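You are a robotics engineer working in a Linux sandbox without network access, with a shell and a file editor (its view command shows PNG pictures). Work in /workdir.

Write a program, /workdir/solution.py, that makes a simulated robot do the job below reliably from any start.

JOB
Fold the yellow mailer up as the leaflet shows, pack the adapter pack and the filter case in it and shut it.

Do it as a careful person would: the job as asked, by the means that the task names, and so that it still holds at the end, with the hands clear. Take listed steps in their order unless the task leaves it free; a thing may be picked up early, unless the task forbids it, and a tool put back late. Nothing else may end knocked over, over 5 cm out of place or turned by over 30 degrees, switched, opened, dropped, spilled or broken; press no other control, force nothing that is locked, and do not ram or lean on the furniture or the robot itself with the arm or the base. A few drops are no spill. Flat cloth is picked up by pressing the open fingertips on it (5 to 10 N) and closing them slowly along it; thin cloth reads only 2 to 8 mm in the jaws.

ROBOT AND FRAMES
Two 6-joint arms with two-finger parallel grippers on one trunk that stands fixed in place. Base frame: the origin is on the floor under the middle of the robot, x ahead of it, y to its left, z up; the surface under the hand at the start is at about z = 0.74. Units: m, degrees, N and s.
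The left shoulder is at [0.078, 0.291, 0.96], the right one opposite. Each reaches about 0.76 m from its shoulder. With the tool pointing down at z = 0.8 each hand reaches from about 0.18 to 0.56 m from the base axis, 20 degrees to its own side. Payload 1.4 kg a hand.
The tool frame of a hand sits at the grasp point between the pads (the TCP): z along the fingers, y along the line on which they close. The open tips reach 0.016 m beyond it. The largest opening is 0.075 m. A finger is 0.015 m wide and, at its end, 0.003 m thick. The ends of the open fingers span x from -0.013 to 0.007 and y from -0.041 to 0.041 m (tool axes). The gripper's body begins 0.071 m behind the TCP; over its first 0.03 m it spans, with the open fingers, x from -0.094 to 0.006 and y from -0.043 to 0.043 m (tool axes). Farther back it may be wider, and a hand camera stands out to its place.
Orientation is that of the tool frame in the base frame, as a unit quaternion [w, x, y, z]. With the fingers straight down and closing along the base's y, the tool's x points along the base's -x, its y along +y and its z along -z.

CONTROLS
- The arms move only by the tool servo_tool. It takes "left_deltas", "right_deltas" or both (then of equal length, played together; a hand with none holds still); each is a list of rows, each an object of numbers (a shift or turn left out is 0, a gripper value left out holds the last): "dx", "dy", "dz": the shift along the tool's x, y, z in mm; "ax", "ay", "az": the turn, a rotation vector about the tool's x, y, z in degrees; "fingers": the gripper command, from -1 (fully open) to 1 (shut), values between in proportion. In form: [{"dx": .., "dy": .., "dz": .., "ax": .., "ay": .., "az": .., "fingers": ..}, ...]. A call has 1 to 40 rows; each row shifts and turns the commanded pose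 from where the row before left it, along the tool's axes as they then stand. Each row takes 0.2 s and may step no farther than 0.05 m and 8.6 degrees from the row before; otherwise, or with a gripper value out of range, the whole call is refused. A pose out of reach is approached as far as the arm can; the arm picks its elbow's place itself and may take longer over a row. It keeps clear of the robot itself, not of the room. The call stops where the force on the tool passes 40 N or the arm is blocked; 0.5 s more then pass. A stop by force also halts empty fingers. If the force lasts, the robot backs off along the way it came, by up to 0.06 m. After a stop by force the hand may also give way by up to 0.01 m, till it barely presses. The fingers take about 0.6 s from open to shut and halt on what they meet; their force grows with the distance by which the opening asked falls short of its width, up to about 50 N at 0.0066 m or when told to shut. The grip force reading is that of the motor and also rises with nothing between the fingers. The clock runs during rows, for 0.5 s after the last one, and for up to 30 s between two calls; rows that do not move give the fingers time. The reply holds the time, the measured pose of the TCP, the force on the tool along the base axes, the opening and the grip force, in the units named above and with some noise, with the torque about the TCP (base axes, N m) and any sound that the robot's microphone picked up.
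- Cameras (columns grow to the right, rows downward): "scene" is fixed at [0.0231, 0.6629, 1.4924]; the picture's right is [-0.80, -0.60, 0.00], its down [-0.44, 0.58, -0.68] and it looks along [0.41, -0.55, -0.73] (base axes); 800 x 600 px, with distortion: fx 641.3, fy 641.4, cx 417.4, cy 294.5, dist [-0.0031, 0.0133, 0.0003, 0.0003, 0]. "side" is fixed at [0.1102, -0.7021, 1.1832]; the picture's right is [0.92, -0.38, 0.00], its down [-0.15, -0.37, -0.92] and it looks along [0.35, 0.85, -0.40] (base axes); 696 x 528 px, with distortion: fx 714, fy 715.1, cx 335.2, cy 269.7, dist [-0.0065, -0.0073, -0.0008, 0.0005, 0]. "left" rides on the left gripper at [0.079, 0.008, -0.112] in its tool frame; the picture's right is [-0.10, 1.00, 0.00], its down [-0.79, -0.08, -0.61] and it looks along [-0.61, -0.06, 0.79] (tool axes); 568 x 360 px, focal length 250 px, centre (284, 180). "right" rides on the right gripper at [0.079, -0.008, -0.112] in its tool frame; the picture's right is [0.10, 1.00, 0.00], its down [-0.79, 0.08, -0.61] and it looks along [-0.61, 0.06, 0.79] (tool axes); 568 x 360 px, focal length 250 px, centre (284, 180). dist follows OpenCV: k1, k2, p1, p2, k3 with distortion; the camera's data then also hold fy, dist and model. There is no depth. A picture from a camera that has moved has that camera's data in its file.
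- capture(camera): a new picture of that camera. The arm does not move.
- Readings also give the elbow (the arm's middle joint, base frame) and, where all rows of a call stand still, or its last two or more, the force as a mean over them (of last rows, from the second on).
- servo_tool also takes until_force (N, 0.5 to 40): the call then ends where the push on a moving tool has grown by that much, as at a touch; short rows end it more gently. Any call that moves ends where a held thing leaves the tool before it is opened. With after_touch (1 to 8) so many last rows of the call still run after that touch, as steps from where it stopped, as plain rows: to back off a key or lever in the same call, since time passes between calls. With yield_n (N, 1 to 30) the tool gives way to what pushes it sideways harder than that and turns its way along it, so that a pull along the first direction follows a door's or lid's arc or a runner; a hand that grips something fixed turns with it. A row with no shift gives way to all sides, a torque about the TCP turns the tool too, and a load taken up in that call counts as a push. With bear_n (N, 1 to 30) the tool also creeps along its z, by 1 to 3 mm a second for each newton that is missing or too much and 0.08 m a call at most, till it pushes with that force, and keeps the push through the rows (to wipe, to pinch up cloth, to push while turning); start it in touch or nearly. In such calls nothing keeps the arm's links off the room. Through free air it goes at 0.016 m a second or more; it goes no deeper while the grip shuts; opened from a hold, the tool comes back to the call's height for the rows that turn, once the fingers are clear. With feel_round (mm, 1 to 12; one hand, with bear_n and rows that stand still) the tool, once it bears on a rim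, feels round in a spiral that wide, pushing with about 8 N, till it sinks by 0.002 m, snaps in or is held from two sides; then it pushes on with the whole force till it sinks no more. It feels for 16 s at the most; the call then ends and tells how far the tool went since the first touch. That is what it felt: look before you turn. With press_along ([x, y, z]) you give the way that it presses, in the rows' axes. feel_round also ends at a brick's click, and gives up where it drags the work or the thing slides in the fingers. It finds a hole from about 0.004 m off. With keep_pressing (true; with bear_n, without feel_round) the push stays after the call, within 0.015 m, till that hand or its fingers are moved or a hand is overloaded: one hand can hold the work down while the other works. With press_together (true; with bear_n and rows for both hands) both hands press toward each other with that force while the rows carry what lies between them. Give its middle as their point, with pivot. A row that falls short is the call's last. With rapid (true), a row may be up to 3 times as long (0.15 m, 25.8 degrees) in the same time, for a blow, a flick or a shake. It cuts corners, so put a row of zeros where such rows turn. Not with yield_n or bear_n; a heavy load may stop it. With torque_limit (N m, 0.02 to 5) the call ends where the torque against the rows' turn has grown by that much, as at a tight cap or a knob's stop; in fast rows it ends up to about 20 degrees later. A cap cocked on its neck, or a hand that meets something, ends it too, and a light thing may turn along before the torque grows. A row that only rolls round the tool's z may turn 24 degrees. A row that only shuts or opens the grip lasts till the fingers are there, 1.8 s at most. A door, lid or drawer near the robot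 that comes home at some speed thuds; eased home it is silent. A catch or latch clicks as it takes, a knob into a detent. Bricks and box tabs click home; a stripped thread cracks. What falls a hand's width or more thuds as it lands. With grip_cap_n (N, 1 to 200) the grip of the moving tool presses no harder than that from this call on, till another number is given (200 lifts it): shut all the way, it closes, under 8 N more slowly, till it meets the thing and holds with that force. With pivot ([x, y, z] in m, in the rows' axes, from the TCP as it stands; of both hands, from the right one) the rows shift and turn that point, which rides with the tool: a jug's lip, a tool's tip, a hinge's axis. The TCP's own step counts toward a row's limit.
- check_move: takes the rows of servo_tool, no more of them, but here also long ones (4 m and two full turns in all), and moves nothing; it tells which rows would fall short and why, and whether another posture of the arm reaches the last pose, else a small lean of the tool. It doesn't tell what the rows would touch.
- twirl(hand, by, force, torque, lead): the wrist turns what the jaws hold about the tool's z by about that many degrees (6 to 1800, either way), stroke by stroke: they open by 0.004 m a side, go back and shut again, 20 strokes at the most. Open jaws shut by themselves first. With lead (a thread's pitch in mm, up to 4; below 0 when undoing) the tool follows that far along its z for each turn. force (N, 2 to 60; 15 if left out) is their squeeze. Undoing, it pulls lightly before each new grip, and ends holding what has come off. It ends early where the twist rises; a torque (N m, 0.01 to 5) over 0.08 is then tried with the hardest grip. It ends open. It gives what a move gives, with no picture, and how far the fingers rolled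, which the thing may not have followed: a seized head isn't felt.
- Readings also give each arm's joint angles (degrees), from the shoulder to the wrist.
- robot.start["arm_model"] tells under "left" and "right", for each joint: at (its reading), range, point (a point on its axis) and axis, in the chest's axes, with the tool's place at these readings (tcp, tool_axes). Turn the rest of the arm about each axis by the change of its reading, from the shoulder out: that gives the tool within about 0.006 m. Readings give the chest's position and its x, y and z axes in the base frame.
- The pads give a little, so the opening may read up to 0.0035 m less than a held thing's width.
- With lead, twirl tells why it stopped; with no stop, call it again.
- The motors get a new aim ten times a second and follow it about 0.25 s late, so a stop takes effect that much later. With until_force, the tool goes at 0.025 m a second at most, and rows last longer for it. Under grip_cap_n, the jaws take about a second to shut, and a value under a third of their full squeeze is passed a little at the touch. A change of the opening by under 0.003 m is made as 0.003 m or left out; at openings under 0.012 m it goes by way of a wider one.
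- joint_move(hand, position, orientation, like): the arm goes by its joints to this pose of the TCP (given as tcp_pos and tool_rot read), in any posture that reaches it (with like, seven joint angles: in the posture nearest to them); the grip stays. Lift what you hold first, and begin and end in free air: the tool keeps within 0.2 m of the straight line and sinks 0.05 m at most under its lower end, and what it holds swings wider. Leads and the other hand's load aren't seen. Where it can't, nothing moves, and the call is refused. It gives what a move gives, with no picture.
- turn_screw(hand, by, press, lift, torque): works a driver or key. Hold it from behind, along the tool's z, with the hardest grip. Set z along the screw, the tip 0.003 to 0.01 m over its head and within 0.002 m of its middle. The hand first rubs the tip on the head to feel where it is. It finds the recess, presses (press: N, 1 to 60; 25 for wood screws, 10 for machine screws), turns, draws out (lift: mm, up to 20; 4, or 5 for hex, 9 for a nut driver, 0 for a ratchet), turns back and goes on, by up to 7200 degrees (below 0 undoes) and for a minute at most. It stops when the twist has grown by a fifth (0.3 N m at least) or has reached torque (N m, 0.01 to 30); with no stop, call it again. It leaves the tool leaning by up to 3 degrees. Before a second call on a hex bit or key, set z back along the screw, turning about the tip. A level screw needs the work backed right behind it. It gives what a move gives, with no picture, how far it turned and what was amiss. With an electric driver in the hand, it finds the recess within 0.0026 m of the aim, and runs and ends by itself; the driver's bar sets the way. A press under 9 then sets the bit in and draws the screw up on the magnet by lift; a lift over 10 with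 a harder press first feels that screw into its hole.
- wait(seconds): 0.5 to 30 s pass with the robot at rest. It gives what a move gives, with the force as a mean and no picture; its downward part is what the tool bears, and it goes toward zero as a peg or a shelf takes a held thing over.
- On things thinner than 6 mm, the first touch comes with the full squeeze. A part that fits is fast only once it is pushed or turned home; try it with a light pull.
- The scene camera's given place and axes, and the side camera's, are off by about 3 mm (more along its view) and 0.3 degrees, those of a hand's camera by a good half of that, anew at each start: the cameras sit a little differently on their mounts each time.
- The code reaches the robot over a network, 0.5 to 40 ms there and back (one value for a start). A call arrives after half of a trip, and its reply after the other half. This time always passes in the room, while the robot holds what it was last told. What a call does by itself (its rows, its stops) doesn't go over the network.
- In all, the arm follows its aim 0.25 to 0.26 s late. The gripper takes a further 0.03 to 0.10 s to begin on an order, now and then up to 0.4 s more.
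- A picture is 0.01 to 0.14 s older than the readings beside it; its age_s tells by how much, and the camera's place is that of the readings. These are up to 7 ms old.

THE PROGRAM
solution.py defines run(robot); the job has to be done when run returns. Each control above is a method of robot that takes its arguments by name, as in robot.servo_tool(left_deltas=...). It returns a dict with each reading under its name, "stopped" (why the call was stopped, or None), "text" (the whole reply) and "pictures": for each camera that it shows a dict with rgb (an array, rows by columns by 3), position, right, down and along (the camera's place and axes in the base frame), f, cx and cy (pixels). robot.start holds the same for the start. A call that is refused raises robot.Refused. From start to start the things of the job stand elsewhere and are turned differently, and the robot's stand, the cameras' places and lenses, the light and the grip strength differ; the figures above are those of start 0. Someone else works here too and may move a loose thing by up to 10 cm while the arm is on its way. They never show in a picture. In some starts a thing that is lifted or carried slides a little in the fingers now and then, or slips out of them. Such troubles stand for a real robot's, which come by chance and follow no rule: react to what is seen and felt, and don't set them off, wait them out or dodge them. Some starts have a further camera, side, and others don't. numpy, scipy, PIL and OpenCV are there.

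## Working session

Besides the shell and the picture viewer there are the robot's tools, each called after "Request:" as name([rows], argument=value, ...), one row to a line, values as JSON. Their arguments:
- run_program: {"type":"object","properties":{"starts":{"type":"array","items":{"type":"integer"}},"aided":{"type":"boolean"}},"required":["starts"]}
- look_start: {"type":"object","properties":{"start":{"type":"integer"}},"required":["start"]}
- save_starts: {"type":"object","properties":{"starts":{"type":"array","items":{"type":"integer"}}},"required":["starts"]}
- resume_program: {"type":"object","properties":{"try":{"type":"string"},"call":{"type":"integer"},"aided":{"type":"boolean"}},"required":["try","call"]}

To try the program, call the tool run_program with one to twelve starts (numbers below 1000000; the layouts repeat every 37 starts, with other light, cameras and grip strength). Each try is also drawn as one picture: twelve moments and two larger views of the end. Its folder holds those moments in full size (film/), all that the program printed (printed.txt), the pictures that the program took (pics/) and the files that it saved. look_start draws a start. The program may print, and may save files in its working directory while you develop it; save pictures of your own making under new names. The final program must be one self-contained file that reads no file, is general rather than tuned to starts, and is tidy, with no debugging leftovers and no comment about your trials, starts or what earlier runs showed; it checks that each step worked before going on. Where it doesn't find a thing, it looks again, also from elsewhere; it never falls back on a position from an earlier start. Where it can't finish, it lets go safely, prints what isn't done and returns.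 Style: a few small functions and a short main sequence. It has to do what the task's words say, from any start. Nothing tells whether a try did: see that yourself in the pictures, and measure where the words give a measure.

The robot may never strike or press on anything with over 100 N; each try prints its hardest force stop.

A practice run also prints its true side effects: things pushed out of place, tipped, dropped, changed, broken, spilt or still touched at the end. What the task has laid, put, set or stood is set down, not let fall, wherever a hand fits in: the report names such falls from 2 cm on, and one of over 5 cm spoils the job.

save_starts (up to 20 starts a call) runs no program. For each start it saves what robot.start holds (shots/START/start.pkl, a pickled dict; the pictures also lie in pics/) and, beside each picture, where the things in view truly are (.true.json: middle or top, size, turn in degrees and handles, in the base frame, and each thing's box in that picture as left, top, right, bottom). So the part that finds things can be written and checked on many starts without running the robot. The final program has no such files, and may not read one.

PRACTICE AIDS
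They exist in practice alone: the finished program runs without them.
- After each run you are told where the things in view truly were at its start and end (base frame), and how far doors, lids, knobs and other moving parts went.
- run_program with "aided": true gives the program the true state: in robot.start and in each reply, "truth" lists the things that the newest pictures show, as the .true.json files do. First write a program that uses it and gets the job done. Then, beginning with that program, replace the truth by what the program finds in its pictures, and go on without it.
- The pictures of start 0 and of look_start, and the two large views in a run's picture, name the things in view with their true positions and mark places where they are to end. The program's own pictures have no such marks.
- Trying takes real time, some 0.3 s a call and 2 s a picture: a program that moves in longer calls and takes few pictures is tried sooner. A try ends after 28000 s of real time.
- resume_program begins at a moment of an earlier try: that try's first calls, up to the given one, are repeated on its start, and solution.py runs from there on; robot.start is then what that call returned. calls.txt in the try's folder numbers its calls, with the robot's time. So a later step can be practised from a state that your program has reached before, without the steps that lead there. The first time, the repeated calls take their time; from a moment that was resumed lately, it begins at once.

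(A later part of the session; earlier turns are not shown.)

```bash
cd /workdir; cat src/c_arms.py src/d_look.py src/e_place.py
```

```text
# ---------------------------------------------------------------- the arms

DOWN = np.diag([-1.0, 1, -1])
FLANGE = pose((166.3, 0, -44), np.array([[0, 0, 1.0], [0, 1, 0], [-1, 0, 0]]))
TIP = np.array([3.0, 0, 15])
ROOM = np.array([[-143, -83, 40, -82, 8, -112], [168, 113, 168, 82, 172, 112]])
STIFFNESS = np.array([350, 420, 160, 21, 21, 14.0])
OPEN = 75.0
AXES = 'dx', 'dy', 'dz', 'ax', 'ay', 'az', 'fingers'
SHORTFALL = r'(left|right) hand out of reach.*?row (\d+):.*?short by ([\d.]+) m and ([\d.]+) degrees'


def forward(s, q):
    """The tool's pose for the joint angles of the left (s = 1) or right (s = -1) arm."""
    T = np.eye(4)
    for p, axis, angle in (((60, 300 * s, 960), -s * Z, q[0]), ((20, 0, 0), Y, q[1]), ((0, 0, 264), Y, q[2] - 90),
                           ((245, 0, 60), Y, q[3]), ((74, 0, 0), s * Z, q[4] - 90), ((0, 0, 0), -s * X, q[5])):
        T = T @ pose(p, turn(axis, angle))
    return T @ FLANGE


def joints(s, T):
    wrist = T @ inv(FLANGE)
    x, y, z = wrist[:3, 3] - (60, 300 * s, 960)
    swing = np.degrees(np.arctan2(y, x))
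    R = turn(Z, -swing) @ wrist[:3, :3]
    aside = np.degrees(np.arcsin(np.clip(R[1, 0], -1, 1)))
    dip = wrap(np.degrees(np.arctan2(-R[2, 0], R[0, 0])) - 90) + 90
    R = (turn(Y, dip) @ turn(Z, aside)).T @ R
    r = np.hypot(x, y) - 20 - 74 * np.cos(np.radians(dip))
    h = z + 74 * np.sin(np.radians(dip))
    upper, fore = 264, np.hypot(245, 60)
    d = np.clip(np.hypot(r, h), 20, upper + fore - 0.01)
    shoulder = 90 - np.degrees(np.arctan2(h, r) + np.arccos((upper ** 2 + d * d - fore ** 2) / (2 * upper * d)))
    elbow = 180 - np.degrees(np.arccos((upper ** 2 + fore ** 2 - d * d) / (2 * upper * fore)) - np.arctan2(60, 245))
    return np.array([-s * swing, shoulder, elbow, dip - shoulder - elbow + 90, 90 + s * aside,
                     -s * np.degrees(np.arctan2(R[2, 1], R[1, 1]))])


def within_reach(s, T, tip):
    """The joint angles that put the tip where this pose has it, with the tool leaning as little as may be."""
    def misfit(q):
        reached = forward(s, q)
        return np.r_[3 * (apply(reached, tip) - apply(T, tip)), rotvec(T[:3, :3].T @ reached[:3, :3])]

    q = joints(s, T)
    if (q == q.clip(*ROOM)).all():
        return q
    return least_squares(misfit, q.clip(ROOM[0] + 0.01, ROOM[1] - 0.01), bounds=ROOM, xtol=1e-4).x


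def at(x, y, z, yaw=0, pitch=0, roll=0, gap=0, finger=0, push=0, fx=0, fy=0):
    """A stop of the left hand; the right hand takes its mirror image. The fingertips are at x, y, z:
    the middle between them, or the tip on the tool's +y (finger = 1) or -y (finger = -1) side.
    At yaw 0 the jaws close along y and the camera is on the -x side. pitch lowers the camera's side,
    roll lowers the -y side. gap is the opening, push the force downward, fx and fy that along x and y."""
    return np.array([x, y, z, yaw, pitch, roll, gap, finger, push, fx, fy], float)


def changed(stop, **values):
    names = 'x y z yaw pitch roll gap finger push fx fy'.split()
    return np.array([values.get(name, old) for name, old in zip(names, stop)], float)


def above(stop, height):
    return changed(stop, z=stop[2] + height, push=0, fx=0, fy=0)


def behind(stop, distance):
    """The stop drawn back along the fingers."""
    return np.r_[stop[:3] - distance * tool_pose(stop)[:3, 2], stop[3:8], 0, 0, 0]


def carried(stop, T):
    """The stop, with its force, taken along by a rigid motion."""
    fx, fy, fz = T[:3, :3] @ (stop[9], stop[10], -stop[8])
    return changed(stop_of(T @ tool_pose(stop), stop[6], stop[7]), push=-fz, fx=fx, fy=fy)


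def tool_pose(stop):
    R = turn(Z, stop[3]) @ turn(Y, -stop[4]) @ turn(X, stop[5]) @ DOWN
    return pose(stop[:3] - R @ (TIP + stop[7] * stop[6] / 2 * Y), R)


def stop_of(T, gap, finger):
    R = T[:3, :3] @ DOWN
    angles = np.degrees([np.arctan2(R[1, 0], R[0, 0]), np.arcsin(R[2, 0]), np.arctan2(R[2, 1], R[2, 2])])
    return at(*apply(T, TIP + finger * gap / 2 * Y), *angles, gap, finger)


class Hand:
    """One arm: what it was last told, and how its true poses differ from its readings."""
    DOUBT = np.array([1, 1, 1, 3, 3, 3, 15, 15, 15, 1, 1, 1, 1.5, 1.5, 1.5, 0.2, 0.2, 0.2])

    def __init__(self, name, reply):
        self.name, self.s = name, 1 if name == 'left' else -1
        self.mirror = np.array([1, self.s, 1, self.s, 1, self.s, 1, self.s, 1, 1, self.s])
        self.set_errors(np.zeros(18))
        self.told = self.aim = self.reading(reply)
        self.gap = min(OPEN, reply[name + '_gripper_width'] * 1000)

    def set_errors(self, errors):
        """Six joint offsets, the shift of the arm's foot and that of the camera."""
        foot = pose((60, 300 * self.s, 900))
        self.errors, self.foot, self.mount = errors, foot @ shift(errors[6:12]) @ inv(foot), shift(errors[12:])

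    def reading(self, reply):
        w, *v = reply[self.name + '_tool_rot']
        sine = np.linalg.norm(v)
        return pose(np.array(reply[self.name + '_tcp_pos']) * 1000,
                    turn(np.array(v) / sine, 2 * np.degrees(np.arctan2(sine, w))))

    def true(self, reading):
        return self.foot @ forward(self.s, joints(self.s, reading) + self.errors[:6])

    def place_camera(self, picture):
        picture.pose = self.true(picture.reading) @ self.mount @ picture.on_tool
        return picture

    def order(self, frame, stop):
        """What to tell the arm so that it comes to this stop and pushes as asked."""
        tip = TIP + stop[7] * stop[6] / 2 * Y
        q = within_reach(self.s, inv(self.foot) @ frame @ tool_pose(stop), tip)
        if stop[8:].any():
            moved = np.array([apply(forward(self.s, q + 0.01 * e), tip) for e in np.eye(6)])
            levers = (moved - apply(forward(self.s, q), tip)) / np.radians(0.01) / 1000
            q = q + np.degrees(levers @ frame[:3, :3] @ (stop[9], stop[10], -stop[8]) / STIFFNESS)
        return forward(self.s, q - self.errors[:6])

    def path(self, frame, stops, speed):
        """Orders, one for each row, that lead through the stops."""
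        stops = np.atleast_2d(stops) * self.mirror
        here = stop_of(inv(frame) @ self.true(self.told), self.gap, stops[0, 7])
        rows = []
        for there in stops:
            short = wrap(here[3] - there[3])
            for way_round in (short, short - 360 * np.sign(short)):
                here[3] = there[3] + way_round
                orders = [self.order(frame, stop) for stop in np.linspace(here, there, 9)]
                if abs(np.diff([joints(self.s, order)[5] for order in orders])).max() < 120:
                    break
            steps = np.array([unshift(inv(a) @ b) for a, b in zip(orders, orders[1:])])
            seconds = 8 * max(np.linalg.norm(steps[:, :3], axis=1).max() / speed,
                              np.linalg.norm(steps[:, 3:], axis=1).max() / 41, abs(there[6] - here[6]) / 800)
            line = np.linspace(here, there, 2 + int(seconds / 0.2))[1:]
            rows += [(self.order(frame, stop), stop[6]) for stop in line]
            here = there.copy()
        return rows

    def row(self, order, gap):
        step = unshift(inv(self.told) @ order)
        step = np.round(step / max(1, np.linalg.norm(step[:3]) / 49.5, np.linalg.norm(step[3:]) / 8.55), 2)
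        self.told, self.aim, self.gap = self.told @ shift(step), order, gap
        values = np.r_[step, np.clip(1 - 2 * gap / OPEN, -1, 1)]
        return dict(zip(AXES, values.tolist()))


class Cell:
    """The robot and what is known of the things before it."""

    def __init__(self, robot):
        self.robot, self.reply = robot, robot.start
        self.hands = self.left, self.right = Hand('left', self.reply), Hand('right', self.reply)
        self.mailer = Mailer(WORLD)
        self.table, self.clicks, self.locked, self.inside = None, 0, set(), {}

    @property
    def fold(self):
        return self.mailer.fold

    def other(self, hand):
        return self.right if hand is self.left else self.left

    def move(self, plans, speed=240, frame=None, may_slip=False, **options):
        """Lead each hand through its stops, given in the mailer frame unless another is named."""
        frame = self.mailer.frame if frame is None else frame
        paths = {hand: hand.path(frame, stops, speed) for hand, stops in plans.items()}
        hitches = 0
        while any(paths.values()):
            count = min(40, max(map(len, paths.values())))
            done = self.send({hand: (path + [path[-1] if path else (hand.aim, hand.gap)] * count)[:count]
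                              for hand, path in paths.items()}, options)
            stopped = self.reply['stopped']
            if stopped and not (may_slip and 'left the tool' in stopped):
                raise Failed(f'the arm stopped: {stopped}')
            paths = {hand: paths.get(hand, [])[done:] for hand in (self.hands if stopped else paths)}
            astray = [hand for hand, path in paths.items() if not path and abs(unshift(inv(hand.told) @ hand.aim)).max() > 1]
            if astray and hitches < 4:
                hitches += 1
                paths.update({hand: [(hand.aim, hand.gap)] for hand in astray})
        if any(abs(unshift(inv(hand.told) @ hand.aim)).max() > 10 for hand in plans):
            raise Failed('a pose is out of reach')

    def send(self, paths, options):
        """One call of rows. Keeps track of what each arm holds to afterwards, and gives the number of rows done."""
        told = {hand: [hand.told] for hand in paths}
        rows = {hand.name + '_deltas': [] for hand in paths}
        for hand, path in paths.items():
            for order, gap in path:
                rows[hand.name + '_deltas'].append(hand.row(order, gap))
                told[hand].append(hand.told)
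            done = len(path)
        self.reply = self.robot.servo_tool(**rows, **options)
        self.clicks += 'click' in str(self.reply.get('heard'))
        if self.reply['stopped']:
            for hand in self.hands:
                hand.told = hand.reading(self.reply)
            return int(re.search(r'row (\d+)|$', self.reply['stopped'])[1] or done)
        shortfalls = {name: [float(v) for v in values] for name, *values in re.findall(SHORTFALL, self.reply['text'])}
        done = min([done] + [int(values[0]) for values in shortfalls.values()])
        for hand, poses in told.items():
            _, metres, degrees = shortfalls.get(hand.name, (0, 0, 0))
            step = unshift(inv(poses[done - 1]) @ poses[done])
            length = np.linalg.norm(step[:3]) + 2 * np.linalg.norm(step[3:]) + 1e-6
            hand.told = poses[done - 1] @ shift(step * max(1 - (1000 * metres + 2 * degrees) / length, 0))
        return done

    def can_reach(self, hand, stops, frame):
        """Ask the robot whether the hand can follow these stops."""
        orders = [order for order, _ in hand.path(frame, stops, 240)]
        orders = [hand.told] + orders[::-1 - len(orders) // 40][::-1]
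        rows = [dict(zip(AXES, unshift(inv(a) @ b).tolist())) for a, b in zip(orders, orders[1:])]
        return 'fall short' not in self.robot.check_move(**{hand.name + '_deltas': rows})['text']

    def wait(self, seconds):
        self.reply = self.robot.wait(seconds=seconds)

    def gap(self, hand):
        return min(OPEN, self.reply[hand.name + '_gripper_width'] * 1000)

    def tip(self, hand, finger=0, frame=None):
        """Where the hand's fingertips are, in the terms of its stops."""
        T = inv(self.mailer.frame if frame is None else frame) @ hand.true(hand.reading(self.reply))
        return stop_of(T, self.gap(hand), finger * hand.s) * hand.mirror

    def look(self, hand):
        """A picture from the hand's camera, with the camera's true pose. The hand rests in free air,
        so its reading also shows whether the track of its orders has been lost."""
        picture = Picture(self.robot.capture(camera=hand.name)['pictures'][hand.name])
        picture.reading = hand.reading(self.reply)
        if abs(unshift(inv(hand.told) @ picture.reading)).max() > 5:
            hand.told = picture.reading
        picture.on_tool = inv(picture.reading) @ picture.pose
        return hand.place_camera(picture)


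def park(cell, *hands):
    """Take these hands out of the way, to their own sides."""
    middle = 0.8 * cell.mailer.frame[1, 3]
    cell.move({hand: [at(340, 330 + hand.s * middle, 200, gap=hand.gap)] for hand in hands}, frame=WORLD)


def back_off(cell):
    """Let go of the card and draw both hands back and up."""
    for hand in cell.hands:
        here = cell.tip(hand, frame=WORLD)
        here = changed(here, gap=min(OPEN, here[6] + 20))
        back = behind(here, np.clip(220 - here[2], 0, 70))
        stops = [here, here, back, changed(back, z=max(back[2], 200))]
        for _ in range(3):
            try:
                cell.move({hand: stops}, speed=120, frame=WORLD, may_slip=True)
                break
            except Failed:
                stops = stops[-1:]


def press(cell, hand, stop, height=40):
    """Come down on a place and push on it."""
    cell.move({hand: [above(stop, height), above(stop, 8)]})
    cell.move({hand: [above(stop, 0), above(stop, 0), stop, stop]}, speed=50)


# ---------------------------------------------------------------- looking

BLANK_VIEWS = [at(-10, 130, 110, 0, 15, -45), at(-60, 60, 130, -20, 30, -20), at(-60, 90, 130, -70, 30, 25),
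               at(-30, 100, 130, -80, 40, -5), at(-50, 90, 130, -30, 15, -20)]
NEAR_VIEW, FAR_VIEW = at(-70, 130, 150, -40, 35, -15, OPEN), at(-55, 170, 170, -8, 35, 0)


def view_frame(cell):
    """The mailer's frame, as far as the arms can follow it."""
    return on_table(*np.clip(place_of(cell.mailer.frame), (390, 110, 0), (430, 260, 12)))


def find_blank(cell):
    """Find the flat blank anywhere on the table: with the fixed cameras, or else with the hands' too."""
    places = grid(range(250, 650, 50), range(-200, 500, 50), range(0, 360, 20))
    fixed = [name for name in ('scene', 'side') if name in cell.robot.start['pictures']]
    for attempt in range(3):
        cell.move({hand: [at(320, 400, 250, -45 * attempt, 0, 0, OPEN)] * 3 for hand in cell.hands}, frame=WORLD)
        pictures = [Picture(cell.robot.capture(camera=name)['pictures'][name]) for name in fixed]
        pictures += [cell.look(hand) for hand in cell.hands] if attempt else []
        cell.mailer = match_outline(pictures, cell.mailer, places)
        if outline_share(pictures, cell.mailer) > 0.6 - 0.1 * attempt:
            return
    raise Failed('the blank is not to be found')


def solve_errors(sightings, frame):
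    """The arms' errors and the blank's place, from its poses as the hand cameras saw them."""
    hands = list(sightings)

    def misfit(v):
        rest = [v[:3] / 20]
        blank = frame @ pose((v[0], v[1], 0), turn(Z, v[2]))
        for hand, errors in zip(hands, v[3:].reshape(-1, 18)):
            hand.set_errors(errors)
            rest.append(errors / Hand.DOUBT)
            for picture, seen in sightings[hand]:
                rest.append(unshift(inv(blank) @ hand.true(picture.reading) @ hand.mount @ seen) / np.repeat([0.4, 0.1], 3))
        return np.concatenate(rest)

    best = least_squares(misfit, np.zeros(3 + 18 * len(hands)), method='lm').x
    return np.abs(misfit(best)).max(), frame @ pose((best[0], best[1], 0), turn(Z, best[2]))


def sight_blank(cell, hand):
    """Pictures of the flat blank from several sides, each with the blank's pose on the tool."""
    sightings = []
    park(cell, cell.other(hand))
    for view in BLANK_VIEWS:
        cell.move({hand: [view] * 3}, frame=view_frame(cell))
        picture = cell.look(hand)
        seen, share = fit([picture], match_tilt(picture, cell.mailer), [20, 20, 20, 4, 4, 4], {}, (28, 20, 14, 9, 6, 4, 2, 2))
        if share > 0.5:
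            sightings.append((picture, picture.on_tool @ inv(picture.pose) @ seen.frame))
    return sightings


def calibrate(cell):
    """Work out the arms' errors by looking at the flat blank. Gives the pictures, with their true poses."""
    for _ in range(3):
        sightings = {hand: sight_blank(cell, hand) for hand in cell.hands}
        worst, frame = solve_errors(sightings, cell.mailer.frame)
        if worst < 8 and min(map(len, sightings.values())) >= 4:
            cell.mailer.frame = frame
            return [hand.place_camera(picture) for hand in cell.hands for picture, _ in sightings[hand]]
        for hand in cell.hands:
            hand.set_errors(np.zeros(18))
        find_blank(cell)
    raise Failed('the views of the blank do not agree')


def survey(cell, loose=(), before=None, hands=None):
    """Look at the mailer, as a rule with both hands, and update its place and the named creases."""
    hands = hands or cell.hands
    guesses = [cell.mailer] + ([Mailer(cell.mailer.frame, before)] if before else [])
    views = [FAR_VIEW, NEAR_VIEW] if cell.mailer.fold['left inner wall'] > 80 else [NEAR_VIEW, FAR_VIEW]
    pictures = []
    for view in views + [above(FAR_VIEW, 100)]:
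        cell.move({hand: [view] * 3 for hand in hands}, frame=view_frame(cell))
        pictures = pictures[-2:] + [cell.look(hand) for hand in hands]
        mailer, share = locate(pictures, guesses, loose)
        if share > 0.3 and outline_share(pictures, mailer) > 0.6:
            cell.mailer = mailer
            return pictures
    raise Failed('the mailer is not to be made out')


# ---------------------------------------------------------------- room on the table

class Table:
    """Where the table ends in front, and how far each place on it is from the things that stand there."""
    STEP, SHAPE, CORNER = 5, (180, 240), np.array([100, -500])

    def __init__(self, pictures, mailer):
        cells = np.dstack([*np.indices(self.SHAPE), np.zeros(self.SHAPE)]) * self.STEP + (*self.CORNER, TABLE)
        blank = np.uint8(panel_at(apply(inv(mailer.frame), cells.reshape(-1, 3))) >= 0).reshape(self.SHAPE)
        under, near = (cv2.dilate(blank, np.ones((size, size))) > 0 for size in (5, 21))
        votes = np.zeros(self.SHAPE)
        for picture in pictures:
            pixel = picture.pixels(cells)
            colour = np.log(np.stack([sample(c, pixel) for c in cv2.split(picture.rgb)], -1) + 5)
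            seen = sample(picture.unhidden, pixel, 0) > 0.99
            colour -= np.median(colour[seen & near & ~under], 0)
            bare = (np.ptp(colour, axis=-1) < 0.09) & (colour.mean(-1) > -0.6) & (colour.mean(-1) < 0.3)
            votes += seen * np.where(bare, 1, -0.9)
        no_table = ((votes > 0) & ~under).sum(1)[:self.cell(mailer.frame[:3, 3])[0]] < 10
        self.edge = self.CORNER[0] + self.STEP * np.flatnonzero(np.r_[True, no_table])[-1]
        taken = np.uint8((votes < 0) & ~under & (cells[..., 0] > self.edge + 25))
        taken = cv2.morphologyEx(taken, cv2.MORPH_OPEN, np.ones((5, 5)))
        self.distance = cv2.distanceTransform(1 - taken, cv2.DIST_L2, 5) * self.STEP

    def cell(self, points):
        return tuple(np.round((points[..., :2] - self.CORNER) / self.STEP).astype(int).clip(0, np.array(self.SHAPE) - 1).T)

    def crowding(self, rim, place, room=15):
        """By how much the mailer at this place comes too near to things, or to the table's edge."""
        nearest = self.distance[self.cell(apply(on_table(*place), rim))].min()
        return max(room - nearest, 0) + max(self.edge + 75 - place[0], 0)


WORK_PLACE, PLAY = np.array([392, 140, 10]), np.array([14, 22, 5])
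GRIP_RADIUS = 95


def low_rim(mailer):
    rim = mailer.rim()[::3]
    return rim[rim[:, 2] < 70]


def work_place(cell):
    """The free place for the mailer that is handiest for the arms."""
    rim = low_rim(cell.mailer)
    return min(WORK_PLACE + grid(range(-60, 61, 6), range(0, 181, 6), [0]),
               key=lambda place: abs(place - WORK_PLACE) @ (1, 0.6, 0) + 20 * cell.table.crowding(rim, place))


def in_place(cell, leeway=1):
    here = place_of(cell.mailer.frame)
    off = here - work_place(cell)
    return (abs(off) < leeway * PLAY).all() and cell.table.crowding(low_rim(cell.mailer), here, 5) < 10 * leeway


def turning_place(cell, here, goal):
    """Where to turn the blank on its way, so that it sweeps over nothing."""
    def cost(via):
        corners = np.array([here, (*via, here[2]), (*via, goal[2]), goal])
        path = np.linspace(corners[:-1], corners[1:], 9)[1:].reshape(-1, 3)
        length = np.linalg.norm(np.diff(corners[:, :2], axis=0), axis=1) @ (1.2, 0, 1)
        return length + 0.5 * max(via[1] - 220, 0) + 5 * sum(cell.table.crowding(rim, place) for place in path)

    rim = low_rim(cell.mailer)
    return min(grid(range(345, 441, 15), range(110, 321, 15)), key=cost)


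def drag(cell, grips, motion):
    """Press a fingertip of each hand on the blank, at these points, and shift or turn it.
    The stroke goes a little farther than the blank is to go, since the soft arms lag."""
    here, plans = place_of(cell.mailer.frame), {}
    travel = np.linalg.norm(motion * (1, 1, np.radians(GRIP_RADIUS)))
    stroke = np.linspace(0, motion * (1.1 + 15 / travel), 3 + int(abs(motion[2]) / 6))
    for hand, point in grips.items():
        points = np.array([apply(on_table(*here + step) @ inv(on_table(*here)), (*point, TABLE))[:2] for step in stroke])
        pull = np.gradient(points, axis=0)
        pull *= 6 / np.linalg.norm(pull, axis=1)[:, None]
        plans[hand] = [at(x, hand.s * y, CARD, -65, 9, -4, 0, 0, 9, fx, hand.s * fy) for (x, y), (fx, fy) in zip(points, pull)]
    starts = {hand: changed(stops[0], fx=0, fy=0) for hand, stops in plans.items()}
    cell.move({hand: [above(stop, 70), above(stop, 8)] for hand, stop in starts.items()}, frame=WORLD)
    cell.move({hand: [above(starts[hand], 0), starts[hand]] + stops + stops[-1:] * 2 for hand, stops in plans.items()},
              speed=60, frame=WORLD)
    ends = {hand: cell.tip(hand, frame=WORLD) for hand in plans}
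    cell.move({hand: [changed(stop, z=CARD + 2), above(stop, 70)] for hand, stop in ends.items()}, frame=WORLD)
    cell.mailer.frame = on_table(*here + motion)


def move_blank(cell):
    """One stroke towards the work place: one hand shifts the flat blank, two hands turn it."""
    here, goal = place_of(cell.mailer.frame), work_place(cell)
    by = wrap(goal[2] - here[2])
    askew = abs(by) >= PLAY[2]
    target = turning_place(cell, here, np.r_[goal[:2], here[2] + by]) if askew else goal[:2]
    if askew and np.linalg.norm(target - here[:2]) < 20:
        by = np.clip(by, -55, 55)
        grips = {hand: here[:2] + hand.s * GRIP_RADIUS * way(100 - by / 2 - 4 * np.sign(by)) for hand in cell.hands}
        drag(cell, grips, np.array([0, 0, by]))
    else:
        park(cell, cell.right)
        drag(cell, {cell.left: here[:2]}, np.r_[target - here[:2], 0])


def on_front_wall(gap, tilt=0, y=35):
    """The fingers astride the standing front wall, which is tipped outwards by tilt."""
    return carried(at(-56.5, y, 29, -90, 30, 0, gap), about((-56.5, 0, CARD / 2), Y, -tilt))


def move_box(cell):
    """Take the mailer by its front wall and slide it to the work place."""
    open_, shut = on_front_wall(34), on_front_wall(0)
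    park(cell, cell.right)
    cell.move({cell.left: [changed(above(open_, 70), y=90), above(open_, 40), open_]})
    cell.move({cell.left: [shut] * 4}, grip_cap_n=200)
    cell.mailer.frame = on_table(*work_place(cell))
    cell.move({cell.left: [shut] * 3}, speed=80)
    cell.move({cell.left: [open_] * 3}, may_slip=True)
    cell.move({cell.left: [above(open_, 45), changed(above(open_, 70), y=90)]}, may_slip=True)
```

```bash
cd /workdir; cat src/f_fold.py src/h_lid.py src/i_main.py
```

```text
# ---------------------------------------------------------------- walls and ears
# A crease springs back by some 60 degrees, so each is bent well past square and held there a while.

ON_SIDE_FLAP = at(0, 185, CARD, -85, 42, 0, 70, 0, 25)
EARS = [f'{side} {end} ear' for side in ('left', 'right') for end in ('front', 'back')]


def beyond(angle, angles):
    return [a for a in angles if a > angle] or angles[-1:]


def lift_off(cell, hand, stop):
    cell.move({hand: [above(stop, 0), above(stop, 100)]})


def catch_front_wall(cell):
    """Pin the floor with one finger, hook the front wall's edge with the other and roll the hand."""
    hand, stop = cell.left, at(-46, 25, CARD, -90, 0, 2.5, OPEN, 1, 4)
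    park(cell, cell.right)
    press(cell, hand, stop, 45)
    cell.move({hand: [changed(stop, gap=67)] * 4 + [changed(stop, gap=67, push=22, roll=0)] * 2}, grip_cap_n=5)
    cell.move({hand: [changed(stop, gap=61, roll=-a, push=25) for a in range(0, 27, 2)]}, grip_cap_n=10, may_slip=True)
    cell.move({hand: [changed(stop, roll=-26, push=25)] * 2 + [changed(above(stop, 28), x=-47, roll=-26),
                                                              changed(above(stop, 48), x=-60, roll=20)]}, may_slip=True)
    cell.fold['front wall'] = 10


def fold_front_wall(cell):
    """One hand holds the floor down, a finger of the other goes under the raised wall and takes it over."""
    def under_wall(angle, force=3):
        x, z = (-56.5, CARD / 2) + 61 * way(180 - angle) - depth * way(180 - max(angle, 70))
        fx, fz = force * way(90 - angle) - 5 * max(way(angle)[0], 0) * way(180 - angle)
        return at(x, 25, z, -90, 0, 20, 60, -1, -fz, fx)

    rest, hold = cell.fold['front wall'], at(25, 50, CARD, 0, 10, -40, 0, 0, 22)
    depth = min(10, 61 * way(rest)[1] - 2)
    start = above(under_wall(rest), 0)
    cell.move({cell.right: [above(hold, 100)], cell.left: [changed(start, x=-130, z=start[2] + 48)]})
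    press(cell, cell.right, hold)
    sweep = [under_wall(a) for a in [rest, rest + 5] + beyond(rest + 10, list(range(30, 136, 15)))]
    cell.move({cell.left: [changed(start, x=-130, z=start[2] + 18), changed(start, x=-125), start] + sweep
               + [under_wall(144, 10)]}, speed=80)
    cell.wait(15)
    cell.move({cell.left: [under_wall(a) for a in (120, 100, 80)] + [changed(start, x=-75, z=90)]})
    lift_off(cell, cell.right, hold)
    cell.fold['front wall'] = 85


def raise_front_wall(cell):
    (fold_front_wall if cell.fold['front wall'] > 7 else catch_front_wall)(cell)


def under_lid(angle, force=1.2):
    """A finger of the open hand under the lid's edge, as lid and back wall rise together."""
    turns = np.interp(angle, [30, 90], [15, 0]), np.interp(angle, [60, 148], [14, 5]), np.interp(angle, [30, 90], [-59, -50])
    x, z = (56.5, CARD / 2) + 190 * way(angle) + (2 + 8 * way(angle)[1]) * way(angle - 90)
    fx, fz = force * way(angle + 90)
    return changed(behind(at(x, 72.7, z, *turns, OPEN, 1), -30), push=-fz, fx=fx)


def behind_back_wall(angle, force, radius=55):
    x, z = (56.5, CARD / 2) + radius * way(angle) + 5 * way(angle - 90)
    fx, fz = force * way(angle + 90)
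    return at(x, 55, z, 0, 5, -50, OPEN, 1, -fz, fx)


def raise_back_wall(cell):
    """One hand tips the blank up by its front wall, so that the other gets under the lid and raises it."""
    left, right = cell.hands
    astride, under, hold = on_front_wall(40, 5, 52), under_lid(8, 0), at(-20, 78, CARD, -105, 40, 10, 0, 0, 20)

    def held(tilt, height):
        return above(on_front_wall(0, tilt, 52), height)

    cell.move({right: [changed(above(astride, 70), y=90), above(astride, 40), astride],
               left: [at(130, 200, 120, 10, 20, -50, OPEN, 1), changed(under, y=92, z=30)]})
    cell.move({right: [held(5, 0)] * 4 + [held(45, 50)]}, grip_cap_n=25)
    cell.move({left: [changed(under, y=90), under]}, speed=80)
    cell.move({right: [held(10, 15), held(5, 0), astride, astride, above(astride, 50)]}, may_slip=True)
    cell.move({right: [changed(hold, x=-45, y=120, z=85, push=0)]})
    press(cell, right, hold, 60)
    cell.move({left: [under_lid(a) for a in (10, 20, 35, 50, 65, 80, 95, 104)]}, speed=160)
    cell.wait(4)
    cell.move({left: [under_lid(a) for a in (90, 75, 60, 45, 35)]})
    cell.move({right: [above(hold, 0), above(hold, 10), above(ON_SIDE_FLAP, 15)]})
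    cell.fold['back wall'] = 45


def fold_back_wall(cell):
    left, right = cell.hands
    if cell.fold['back wall'] < 25:
        raise_back_wall(cell)
    else:
        under = under_lid(cell.fold['back wall'] - 15, 0)
        cell.move({left: [at(40, 200, 150, 0, 10, -50, OPEN, 1), changed(under, y=170), under], right: [above(ON_SIDE_FLAP, 60)]})
    press(cell, right, ON_SIDE_FLAP, 10)
    cell.move({left: [under_lid(a) for a in beyond(cell.fold['back wall'] - 1, [45, 60, 75, 90, 105, 120, 130])]
               + [behind_back_wall(126, 2, 100), behind_back_wall(126, 3)]}, speed=160)
    cell.move({left: [behind_back_wall(*a) for a in ((135, 5), (145, 11), (154, 13))]}, speed=80)
    cell.wait(15)
    cell.move({left: [behind_back_wall(*a) for a in ((145, 8), (130, 3), (110, 1), (90, 0))]}, speed=160)
    cell.move({left: [at(95, 70, 56, 0, 0, -50, OPEN, 1), at(95, 160, 56, 0, 0, -50, 30, 1),
                      at(70, 175, 60, 0, 10, -50, 0, 1), at(0, 175, 90, 0, 20, -50, 0, 1)]})
    lift_off(cell, right, ON_SIDE_FLAP)
    cell.fold.update({'back wall': 92, 'left back ear': -25, 'right back ear': -25})


def behind_flap(crease, angle, force=0, back=0):
    """The shut fingers behind an upright flap that swings inwards about the crease at (x, y, z)."""
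    end = np.sign(crease[0])
    out, inward = way(90 + end * angle), way(90 + end * (angle + 90))
    if end > 0:
        yaw, pitch, clear = np.interp(angle, [0, 90, 142], [5, 15, 35]), np.interp(angle, [90, 142], [5, 0]), 5
    else:
        yaw, pitch = np.interp(angle, [0, 45, 110], [-22, -15, 15]), np.interp(angle, [110, 142], [18, 10])
        clear = np.interp(angle, [0, 90], [12, 4])
    x, y = crease[:2] + (43 if crease[2] < 60 else 40) * out - (clear + back) * inward
    return at(x, y, crease[2], yaw, pitch, -58, 0, 0, 0, *(force * inward))


def fold_ear(cell, hand, name):
    crease, rest = (57 if 'back' in name else -57, 85, 13), cell.fold[name]
    start = behind_flap(crease, rest, back=18)
    cell.move({hand: [changed(start, x=0 if 'back' in name else -50, y=170, z=70), changed(start, y=160, z=40)]})
    angles = [rest] + beyond(rest, [10, 35, 60, 90, 115, 140])
    cell.move({hand: [changed(start, y=150), start] + [behind_flap(crease, a, 2.2) for a in angles]}, speed=80)
    cell.wait(10)
    cell.move({hand: [behind_flap(crease, 115, 0.5), behind_flap(crease, 90), behind_flap(crease, 70),
                      changed(behind_flap(crease, 70), x=crease[0] / 3, y=140, z=50)]}, speed=120)
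    cell.fold[name] = 85


def right_back_wall(cell, hand):
    """Nudge the back wall upright from behind."""
    clear = at(90, 65, 48, 0, 0, -55)
    cell.move({hand: [changed(clear, x=20, y=165), changed(clear, y=165), clear]})
    cell.move({hand: [changed(clear, x=70)] + [changed(clear, x=59, fx=-1)] * 3}, speed=60)
    cell.move({hand: [clear, changed(clear, y=165), at(0, 175, 90, 0, 20, -50)]})


def fold_ears(cell, hand):
    press(cell, cell.other(hand), ON_SIDE_FLAP, 60)
    for name in (f'{hand.name} back ear', f'{hand.name} front ear'):
        if cell.fold[name] < 72:
            fold_ear(cell, hand, name)
    if hand is cell.left:
        right_back_wall(cell, hand)
    lift_off(cell, cell.other(hand), ON_SIDE_FLAP)


# ---------------------------------------------------------------- the double side walls

def under_side(angle, force=1):
    y, z = (88.2, CARD / 2) + 100 * way(angle) + 3 * way(angle - 90)
    fy, fz = force * way(angle + 90)
    return at(np.interp(angle, [10, 90], [0, -12]), y, z, 0, np.interp(angle, [10, 90], [25, 38]), -50, 0, -1, -fz, 0, fy)


def astride_side(inner, outer, push=0, fy=0, x=-12, pitch=38):
    """The two fingertips at these places (y, z), inside and outside a side wall."""
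    dy, dz = np.subtract(outer, inner) / (1, way(pitch)[0])
    return at(x, *inner, 0, pitch, np.degrees(np.arctan2(dz, dy)), np.hypot(dy, dz), -1, push, 0, fy)


def on_side(z, gap=0, push=0, y=90):
    """The hand over a side wall, with its outer finger at y."""
    return at(0, y, z, 0, 35, 0, gap, 1, push)


def tip_up_by_front(cell, hand):
    """The other hand lifts the mailer by its front wall; this one gets under its side flap."""
    holder, astride, down = cell.other(hand), on_front_wall(40, 7), on_front_wall(0)
    cell.move({holder: [changed(above(astride, 70), y=90), above(astride, 40), astride], hand: BESIDE_FLAP})
    before = cell.tip(holder)
    cell.move({holder: [on_front_wall(0, 7)] * 4 + [above(on_front_wall(0, 32), 60)]}, grip_cap_n=200)
    cell.move({hand: UNDER_FLAP}, speed=120)
    cell.move({holder: [above(on_front_wall(0, 10), 15), down, down], hand: [under_side(10, 0)]}, speed=100)
    cell.move({holder: [changed(down, push=14, fy=-2)] * 2}, speed=50)
    dx, dy = ((cell.tip(holder) - down - before + astride) * holder.mirror)[:2]
    cell.mailer.frame = cell.mailer.frame @ pose((dx, dy, 0))


def tip_up_by_side(cell, hand):
    """The other hand tips the mailer by its finished side wall; this one gets under its side flap."""
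    def held(tilt, z):
        return carried(on_side(z, y=86), about((0, 90, 0), X, -tilt))

    holder = cell.other(hand)
    cell.move({holder: OFF_SIDE[::-1], hand: BESIDE_FLAP})
    cell.move({holder: [held(0, 17)] * 4}, grip_cap_n=200)
    cell.move({holder: [held(15, 17)] * 2}, speed=100)
    cell.move({hand: UNDER_FLAP}, speed=120)
    cell.move({holder: [held(-3, 15)] * 3, hand: [under_side(10, 0)]}, speed=100)
    cell.move({holder: [changed(held(-3, 15), push=16)] * 2}, speed=50)


BESIDE_FLAP = [at(-20, 200, 110, 0, 25, -50, 0, -1), changed(under_side(10, 0), y=238, z=40)]
UNDER_FLAP = [changed(under_side(10, 0), y=230, z=30), changed(under_side(10, 0), z=30)]
OFF_SIDE = [on_side(17, 26, y=98), changed(on_side(105, 26, y=98), x=-25)]
OFF_FRONT = [on_front_wall(40), above(on_front_wall(40), 45), changed(above(on_front_wall(40), 70), y=90)]


def roll_side(cell, hand):
    """Raise the side flap, roll it over the ears, squeeze it and press its tabs home. True once they click."""
    clicks = cell.clicks
    cell.move({hand: [under_side(a) for a in (20, 35, 50, 65, 80, 92)]}, speed=120)
    for stops in ([((86, 103), (130, 52)), ((74, 98), (108, 48), 0, -2), ((64, 84), (90, 46), 0, -3)],
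                  [((69, 70), (90, 45), 3, -3), ((69, 61), (90, 42), 5, -3)],
                  [((63, 48), (90, 39), 3, -2, -8), ((62, 38), (90, 38), 2, -1, -4, 36)]):
        cell.move({hand: [astride_side(*stop) for stop in stops]}, speed=60, may_slip=True)
    cell.move({hand: [on_side(17, 30)]}, speed=50, may_slip=True)
    for squeeze, push in ((6, 14), (10, 20), (16, 26)):
        cell.move({hand: [on_side(19)] * 4}, speed=50, may_slip=True, grip_cap_n=200)
        cell.mailer.frame = cell.mailer.frame @ pose((0, hand.s * (cell.tip(hand, 1)[1] - 90), 0))
        cell.move({hand: [on_side(19)] * 3 + [on_side(15, push=push)] * 3}, speed=50, may_slip=True, grip_cap_n=squeeze)
        if cell.clicks > clicks:
            return True
        cell.move({hand: [on_side(19, 14)] * 2}, speed=50, may_slip=True)
    return False


def fold_side(cell, hand):
    holder = cell.other(hand)
    by_side = holder.name in cell.locked
    (tip_up_by_side if by_side else tip_up_by_front)(cell, hand)
    if roll_side(cell, hand):
        cell.locked.add(hand.name)
    for one, stops in ((hand, OFF_SIDE + [changed(OFF_SIDE[1], y=160)]), (holder, OFF_SIDE if by_side else OFF_FRONT)):
        cell.move({one: stops[:1] * 3}, may_slip=True)
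        cell.move({one: stops}, may_slip=True)
    cell.fold.update({name: angle for name, angle in BOX.items() if hand.name in name or name in WALLS})


# ---------------------------------------------------------------- the lid

WINGS = ['left lid wing', 'right lid wing']
LID = ['lid', 'tuck flap'] + WINGS


def on_panel(name, stop, lid, tuck=0):
    """A stop given for the upright lid and tuck flap, taken along with the named panel as they bend."""
    upright = {**Mailer(WORLD).fold, **BOX}
    i = NAMES.index(name)
    return carried(stop, panel_poses({**upright, 'lid': lid, 'tuck flap': tuck})[i] @ inv(panel_poses(upright)[i]))


def on_tuck(tuck, lid, pitch, y, gap=0, push=0):
    return changed(on_panel('tuck flap', at(56.5, y, 197.4, -90, pitch, 0, gap), lid, tuck), push=push)


def fold_tuck(cell):
    """Grip the tuck flap from the side and bend it over, pressing the light box down."""
    hand, rest, lid = cell.right, cell.fold['tuck flap'], cell.fold['lid']
    astride = on_tuck(rest, lid, 80, 48, 40)
    cell.move({hand: [changed(astride, x=0, y=160), changed(astride, y=130), astride]})
    cell.move({hand: [on_tuck(rest, lid, 80, 48)] * 4}, grip_cap_n=200)
    cell.move({hand: [on_tuck(rest, lid, 80, 48, push=6)] * 2}, speed=50)
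    cell.move({hand: [on_tuck(a, -a / 8, 85, 48, push=7) for a in beyond(rest, [30, 60, 90, 122])]}, speed=80)
    cell.wait(8)
    astride = on_tuck(72, -5, 82, 48, 30)
    cell.move({hand: [on_tuck(a, -10, 85, 48, push=7) for a in (100, 80)] + [changed(astride, gap=0), astride, astride]},
              speed=90, may_slip=True)
    cell.move({hand: [changed(astride, y=130)]}, may_slip=True)
    cell.fold.update({'tuck flap': 67, 'lid': 0})


def fold_wing(cell, hand):
    """The other hand holds the lid by its tuck flap while this one pushes its wing over."""
    def on_wing(angle, force=0, back=0):
        return on_panel('lid', behind_flap((56.5, 77.3, 128), angle, force, back), -10)

    holder, name = cell.other(hand), f'{hand.name} lid wing'
    rest, tuck, lid = cell.fold[name], cell.fold['tuck flap'] + 3, cell.fold['lid']
    astride, start = on_tuck(tuck, lid, 25, 10, 50), on_wing(rest, back=15)
    cell.move({holder: [behind(astride, 45), astride], hand: [changed(start, x=0, y=180), changed(start, y=170)]})
    cell.move({holder: [changed(astride, gap=0)] * 4}, grip_cap_n=200)
    cell.move({holder: [changed(astride, gap=0, push=7)] * 2 + [on_tuck(tuck + 5, -10, 25, 10, push=7)] * 2}, speed=50)
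    cell.move({hand: [start]})
    cell.move({hand: [on_wing(a, 0.8 + a / 70) for a in [rest] + beyond(rest, [20, 45, 70, 90, 115, 140, 154])]}, speed=80)
    cell.wait(10)
    cell.move({hand: [on_wing(115, 1), on_wing(90), on_wing(70), changed(on_wing(70), y=150)]}, speed=120)
    astride = on_tuck(tuck, 0, 25, 10, 50)
    cell.move({holder: [changed(astride, gap=0), astride, astride]}, may_slip=True)
    cell.move({holder: [behind(astride, 45)]}, may_slip=True)
    cell.fold.update({name: 90, 'lid': 0})


def spanning(near, far, finger, force):
    """The left hand across the lid, with its fingertips at these places (x, z)."""
    dx, dz = np.subtract(far, near) / (1, way(15)[0])
    x, z = far if finger > 0 else near
    return at(x, -45, z, -90, 15, np.degrees(np.arctan2(dz, dx)), np.hypot(dx, dz), finger, -force[1], force[0])


def tucking(lid, tuck, on_flap=0, on_lid=0):
    """One finger bends the tuck flap in while the other bears on the lid."""
    angle, slope = 90 + lid + tuck, np.interp(lid, [0, 20, 60], [3, 20, 35])
    out = 30 * way(angle) + CARD / 2 * way(angle - 90)
    near = (56.5, 62.4) + 110 * way(90 + lid) + out
    far = near + way(slope) * (CARD / 2 - out @ way(lid)) / way(slope - lid)[0]
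    return spanning(near, far, -1, on_flap * way(angle + 90) - on_lid * way(lid))


def pressing_lid(lid, near, force):
    return spanning(near, (56.5, 62.4) + 80 * way(90 + lid) + CARD / 2 * way(lid), 1, -force * way(lid))


def shut_lid(cell):
    """One hand backs the box; the other brings the lid down with the tuck flap bent in, and presses it home."""
    left, right = cell.hands
    lid, tuck, backing = max(cell.fold['lid'], 0), cell.fold['tuck flap'], at(65, 60, 46, -4, 0, -55)
    aside = changed(backing, yaw=4, x=76, y=140, z=70)
    over = changed(tucking(lid, tuck), gap=48)
    cell.move({right: [changed(aside, x=0, y=170, z=100), aside, changed(backing, yaw=2, x=74, y=110)],
               left: [at(-20, 150, 220, -40, 15, 0, 48, -1), changed(over, y=40, z=215), changed(over, z=200)]})
    cell.move({right: [changed(backing, yaw=0, x=72), backing, backing]}, speed=60)
    cell.move({left: [changed(tucking(lid, a, 3), gap=48) for a in beyond(tuck, [90, 110])]}, speed=60)
    cell.move({left: [tucking(lid, 113, 3, 0.5)] * 2}, speed=60, may_slip=True)
    for angles in ((15, 30), (45,), (60,), (71,)):
        if angles[-1] > lid:
            cell.move({left: [tucking(a, 113, 3, 0.5 + a / 40) for a in angles if a > lid]}, speed=60, may_slip=True)
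    for stop in ((77, (-53, 71), 3), (83, (-65, 71), 4), (90, (-78, 66), 5), (90, (-78, 66), 9)):
        cell.move({left: [pressing_lid(*stop)] * 2}, speed=60, may_slip=True)
    cell.wait(10)
    stop = pressing_lid(90, (-78, 66), 0)
    cell.move({left: [stop, above(stop, 80)], right: [changed(backing, yaw=2, x=74), aside]}, may_slip=True)
    cell.fold.update({'lid': 90, 'tuck flap': 90})


# ---------------------------------------------------------------- the job

def achieve(cell, what, done, act, *args, loose=(), tries=3, anywhere=False):
    """Act, look, and act again until it is done."""
    for _ in range(tries):
        if done():
            return
        if not anywhere and cell.fold['lid'] < 20:
            make_room(cell, 2.5)
        before = dict(cell.fold)
        try:
            act(cell, *args)
        except Failed as trouble:
            print(f'{what}: {trouble}')
            back_off(cell)
        survey(cell, loose, before)
    if not done():
        raise Failed(f'could not {what}')


def slide(cell):
    (move_box if cell.fold['front wall'] > 70 else move_blank)(cell)


def make_room(cell, leeway=1):
    achieve(cell, 'slide the mailer within reach', lambda: in_place(cell, leeway), slide, tries=10, anywhere=True)


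def lay_out(cell):
    find_blank(cell)
    cell.table = Table(calibrate(cell), cell.mailer)
    make_room(cell)
    calibrate(cell)


def raise_walls(cell):
    achieve(cell, 'fold the front wall', lambda: cell.fold['front wall'] > 78, raise_front_wall,
            loose=['front wall'] + EARS[::2], tries=8)
    achieve(cell, 'fold the back wall', lambda: cell.fold['back wall'] > 82, fold_back_wall, loose=WALLS + EARS)


def fold_all_ears(cell):
    make_room(cell)
    for hand in (cell.right, cell.left):
        achieve(cell, f'fold the {hand.name} ears', lambda: all(cell.fold[ear] >= 72 for ear in EARS if hand.name in ear),
                fold_ears, hand, loose=WALLS + EARS)


def lock_sides(cell):
    for hand in cell.hands:
        make_room(cell)
        achieve(cell, f'lock the {hand.name} side', lambda: hand.name in cell.locked, fold_side, hand,
                loose=[f'{hand.name} outer wall'])


def pack_goods(cell):
    for name in GOODS:
        make_room(cell)
        achieve(cell, f'pack the {name}', lambda: is_packed(cell, name), pack, name, tries=4)


def fold_lid_flaps(cell):
    achieve(cell, 'fold the tuck flap', lambda: cell.fold['tuck flap'] > 50, fold_tuck, loose=LID)
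    for hand, wing in zip(cell.hands, WINGS):
        achieve(cell, f'fold the {wing}', lambda: cell.fold[wing] > 85, fold_wing, hand, loose=LID)


def shut(cell):
    achieve(cell, 'shut the lid', lambda: cell.fold['lid'] > 84, shut_lid, loose=LID)


STEPS = [lay_out, raise_walls, fold_all_ears, lock_sides, pack_goods, fold_lid_flaps, shut]


def run(robot):
    cell = Cell(robot)
    for i, step in enumerate(STEPS):
        try:
            step(cell)
        except (Failed, robot.Refused) as trouble:
            back_off(cell)
            print(f'Stopped: {trouble}. Not done:', ', '.join(s.__name__.replace('_', ' ') for s in STEPS[i:]))
            return
    print('The mailer is folded, packed and shut.')
```

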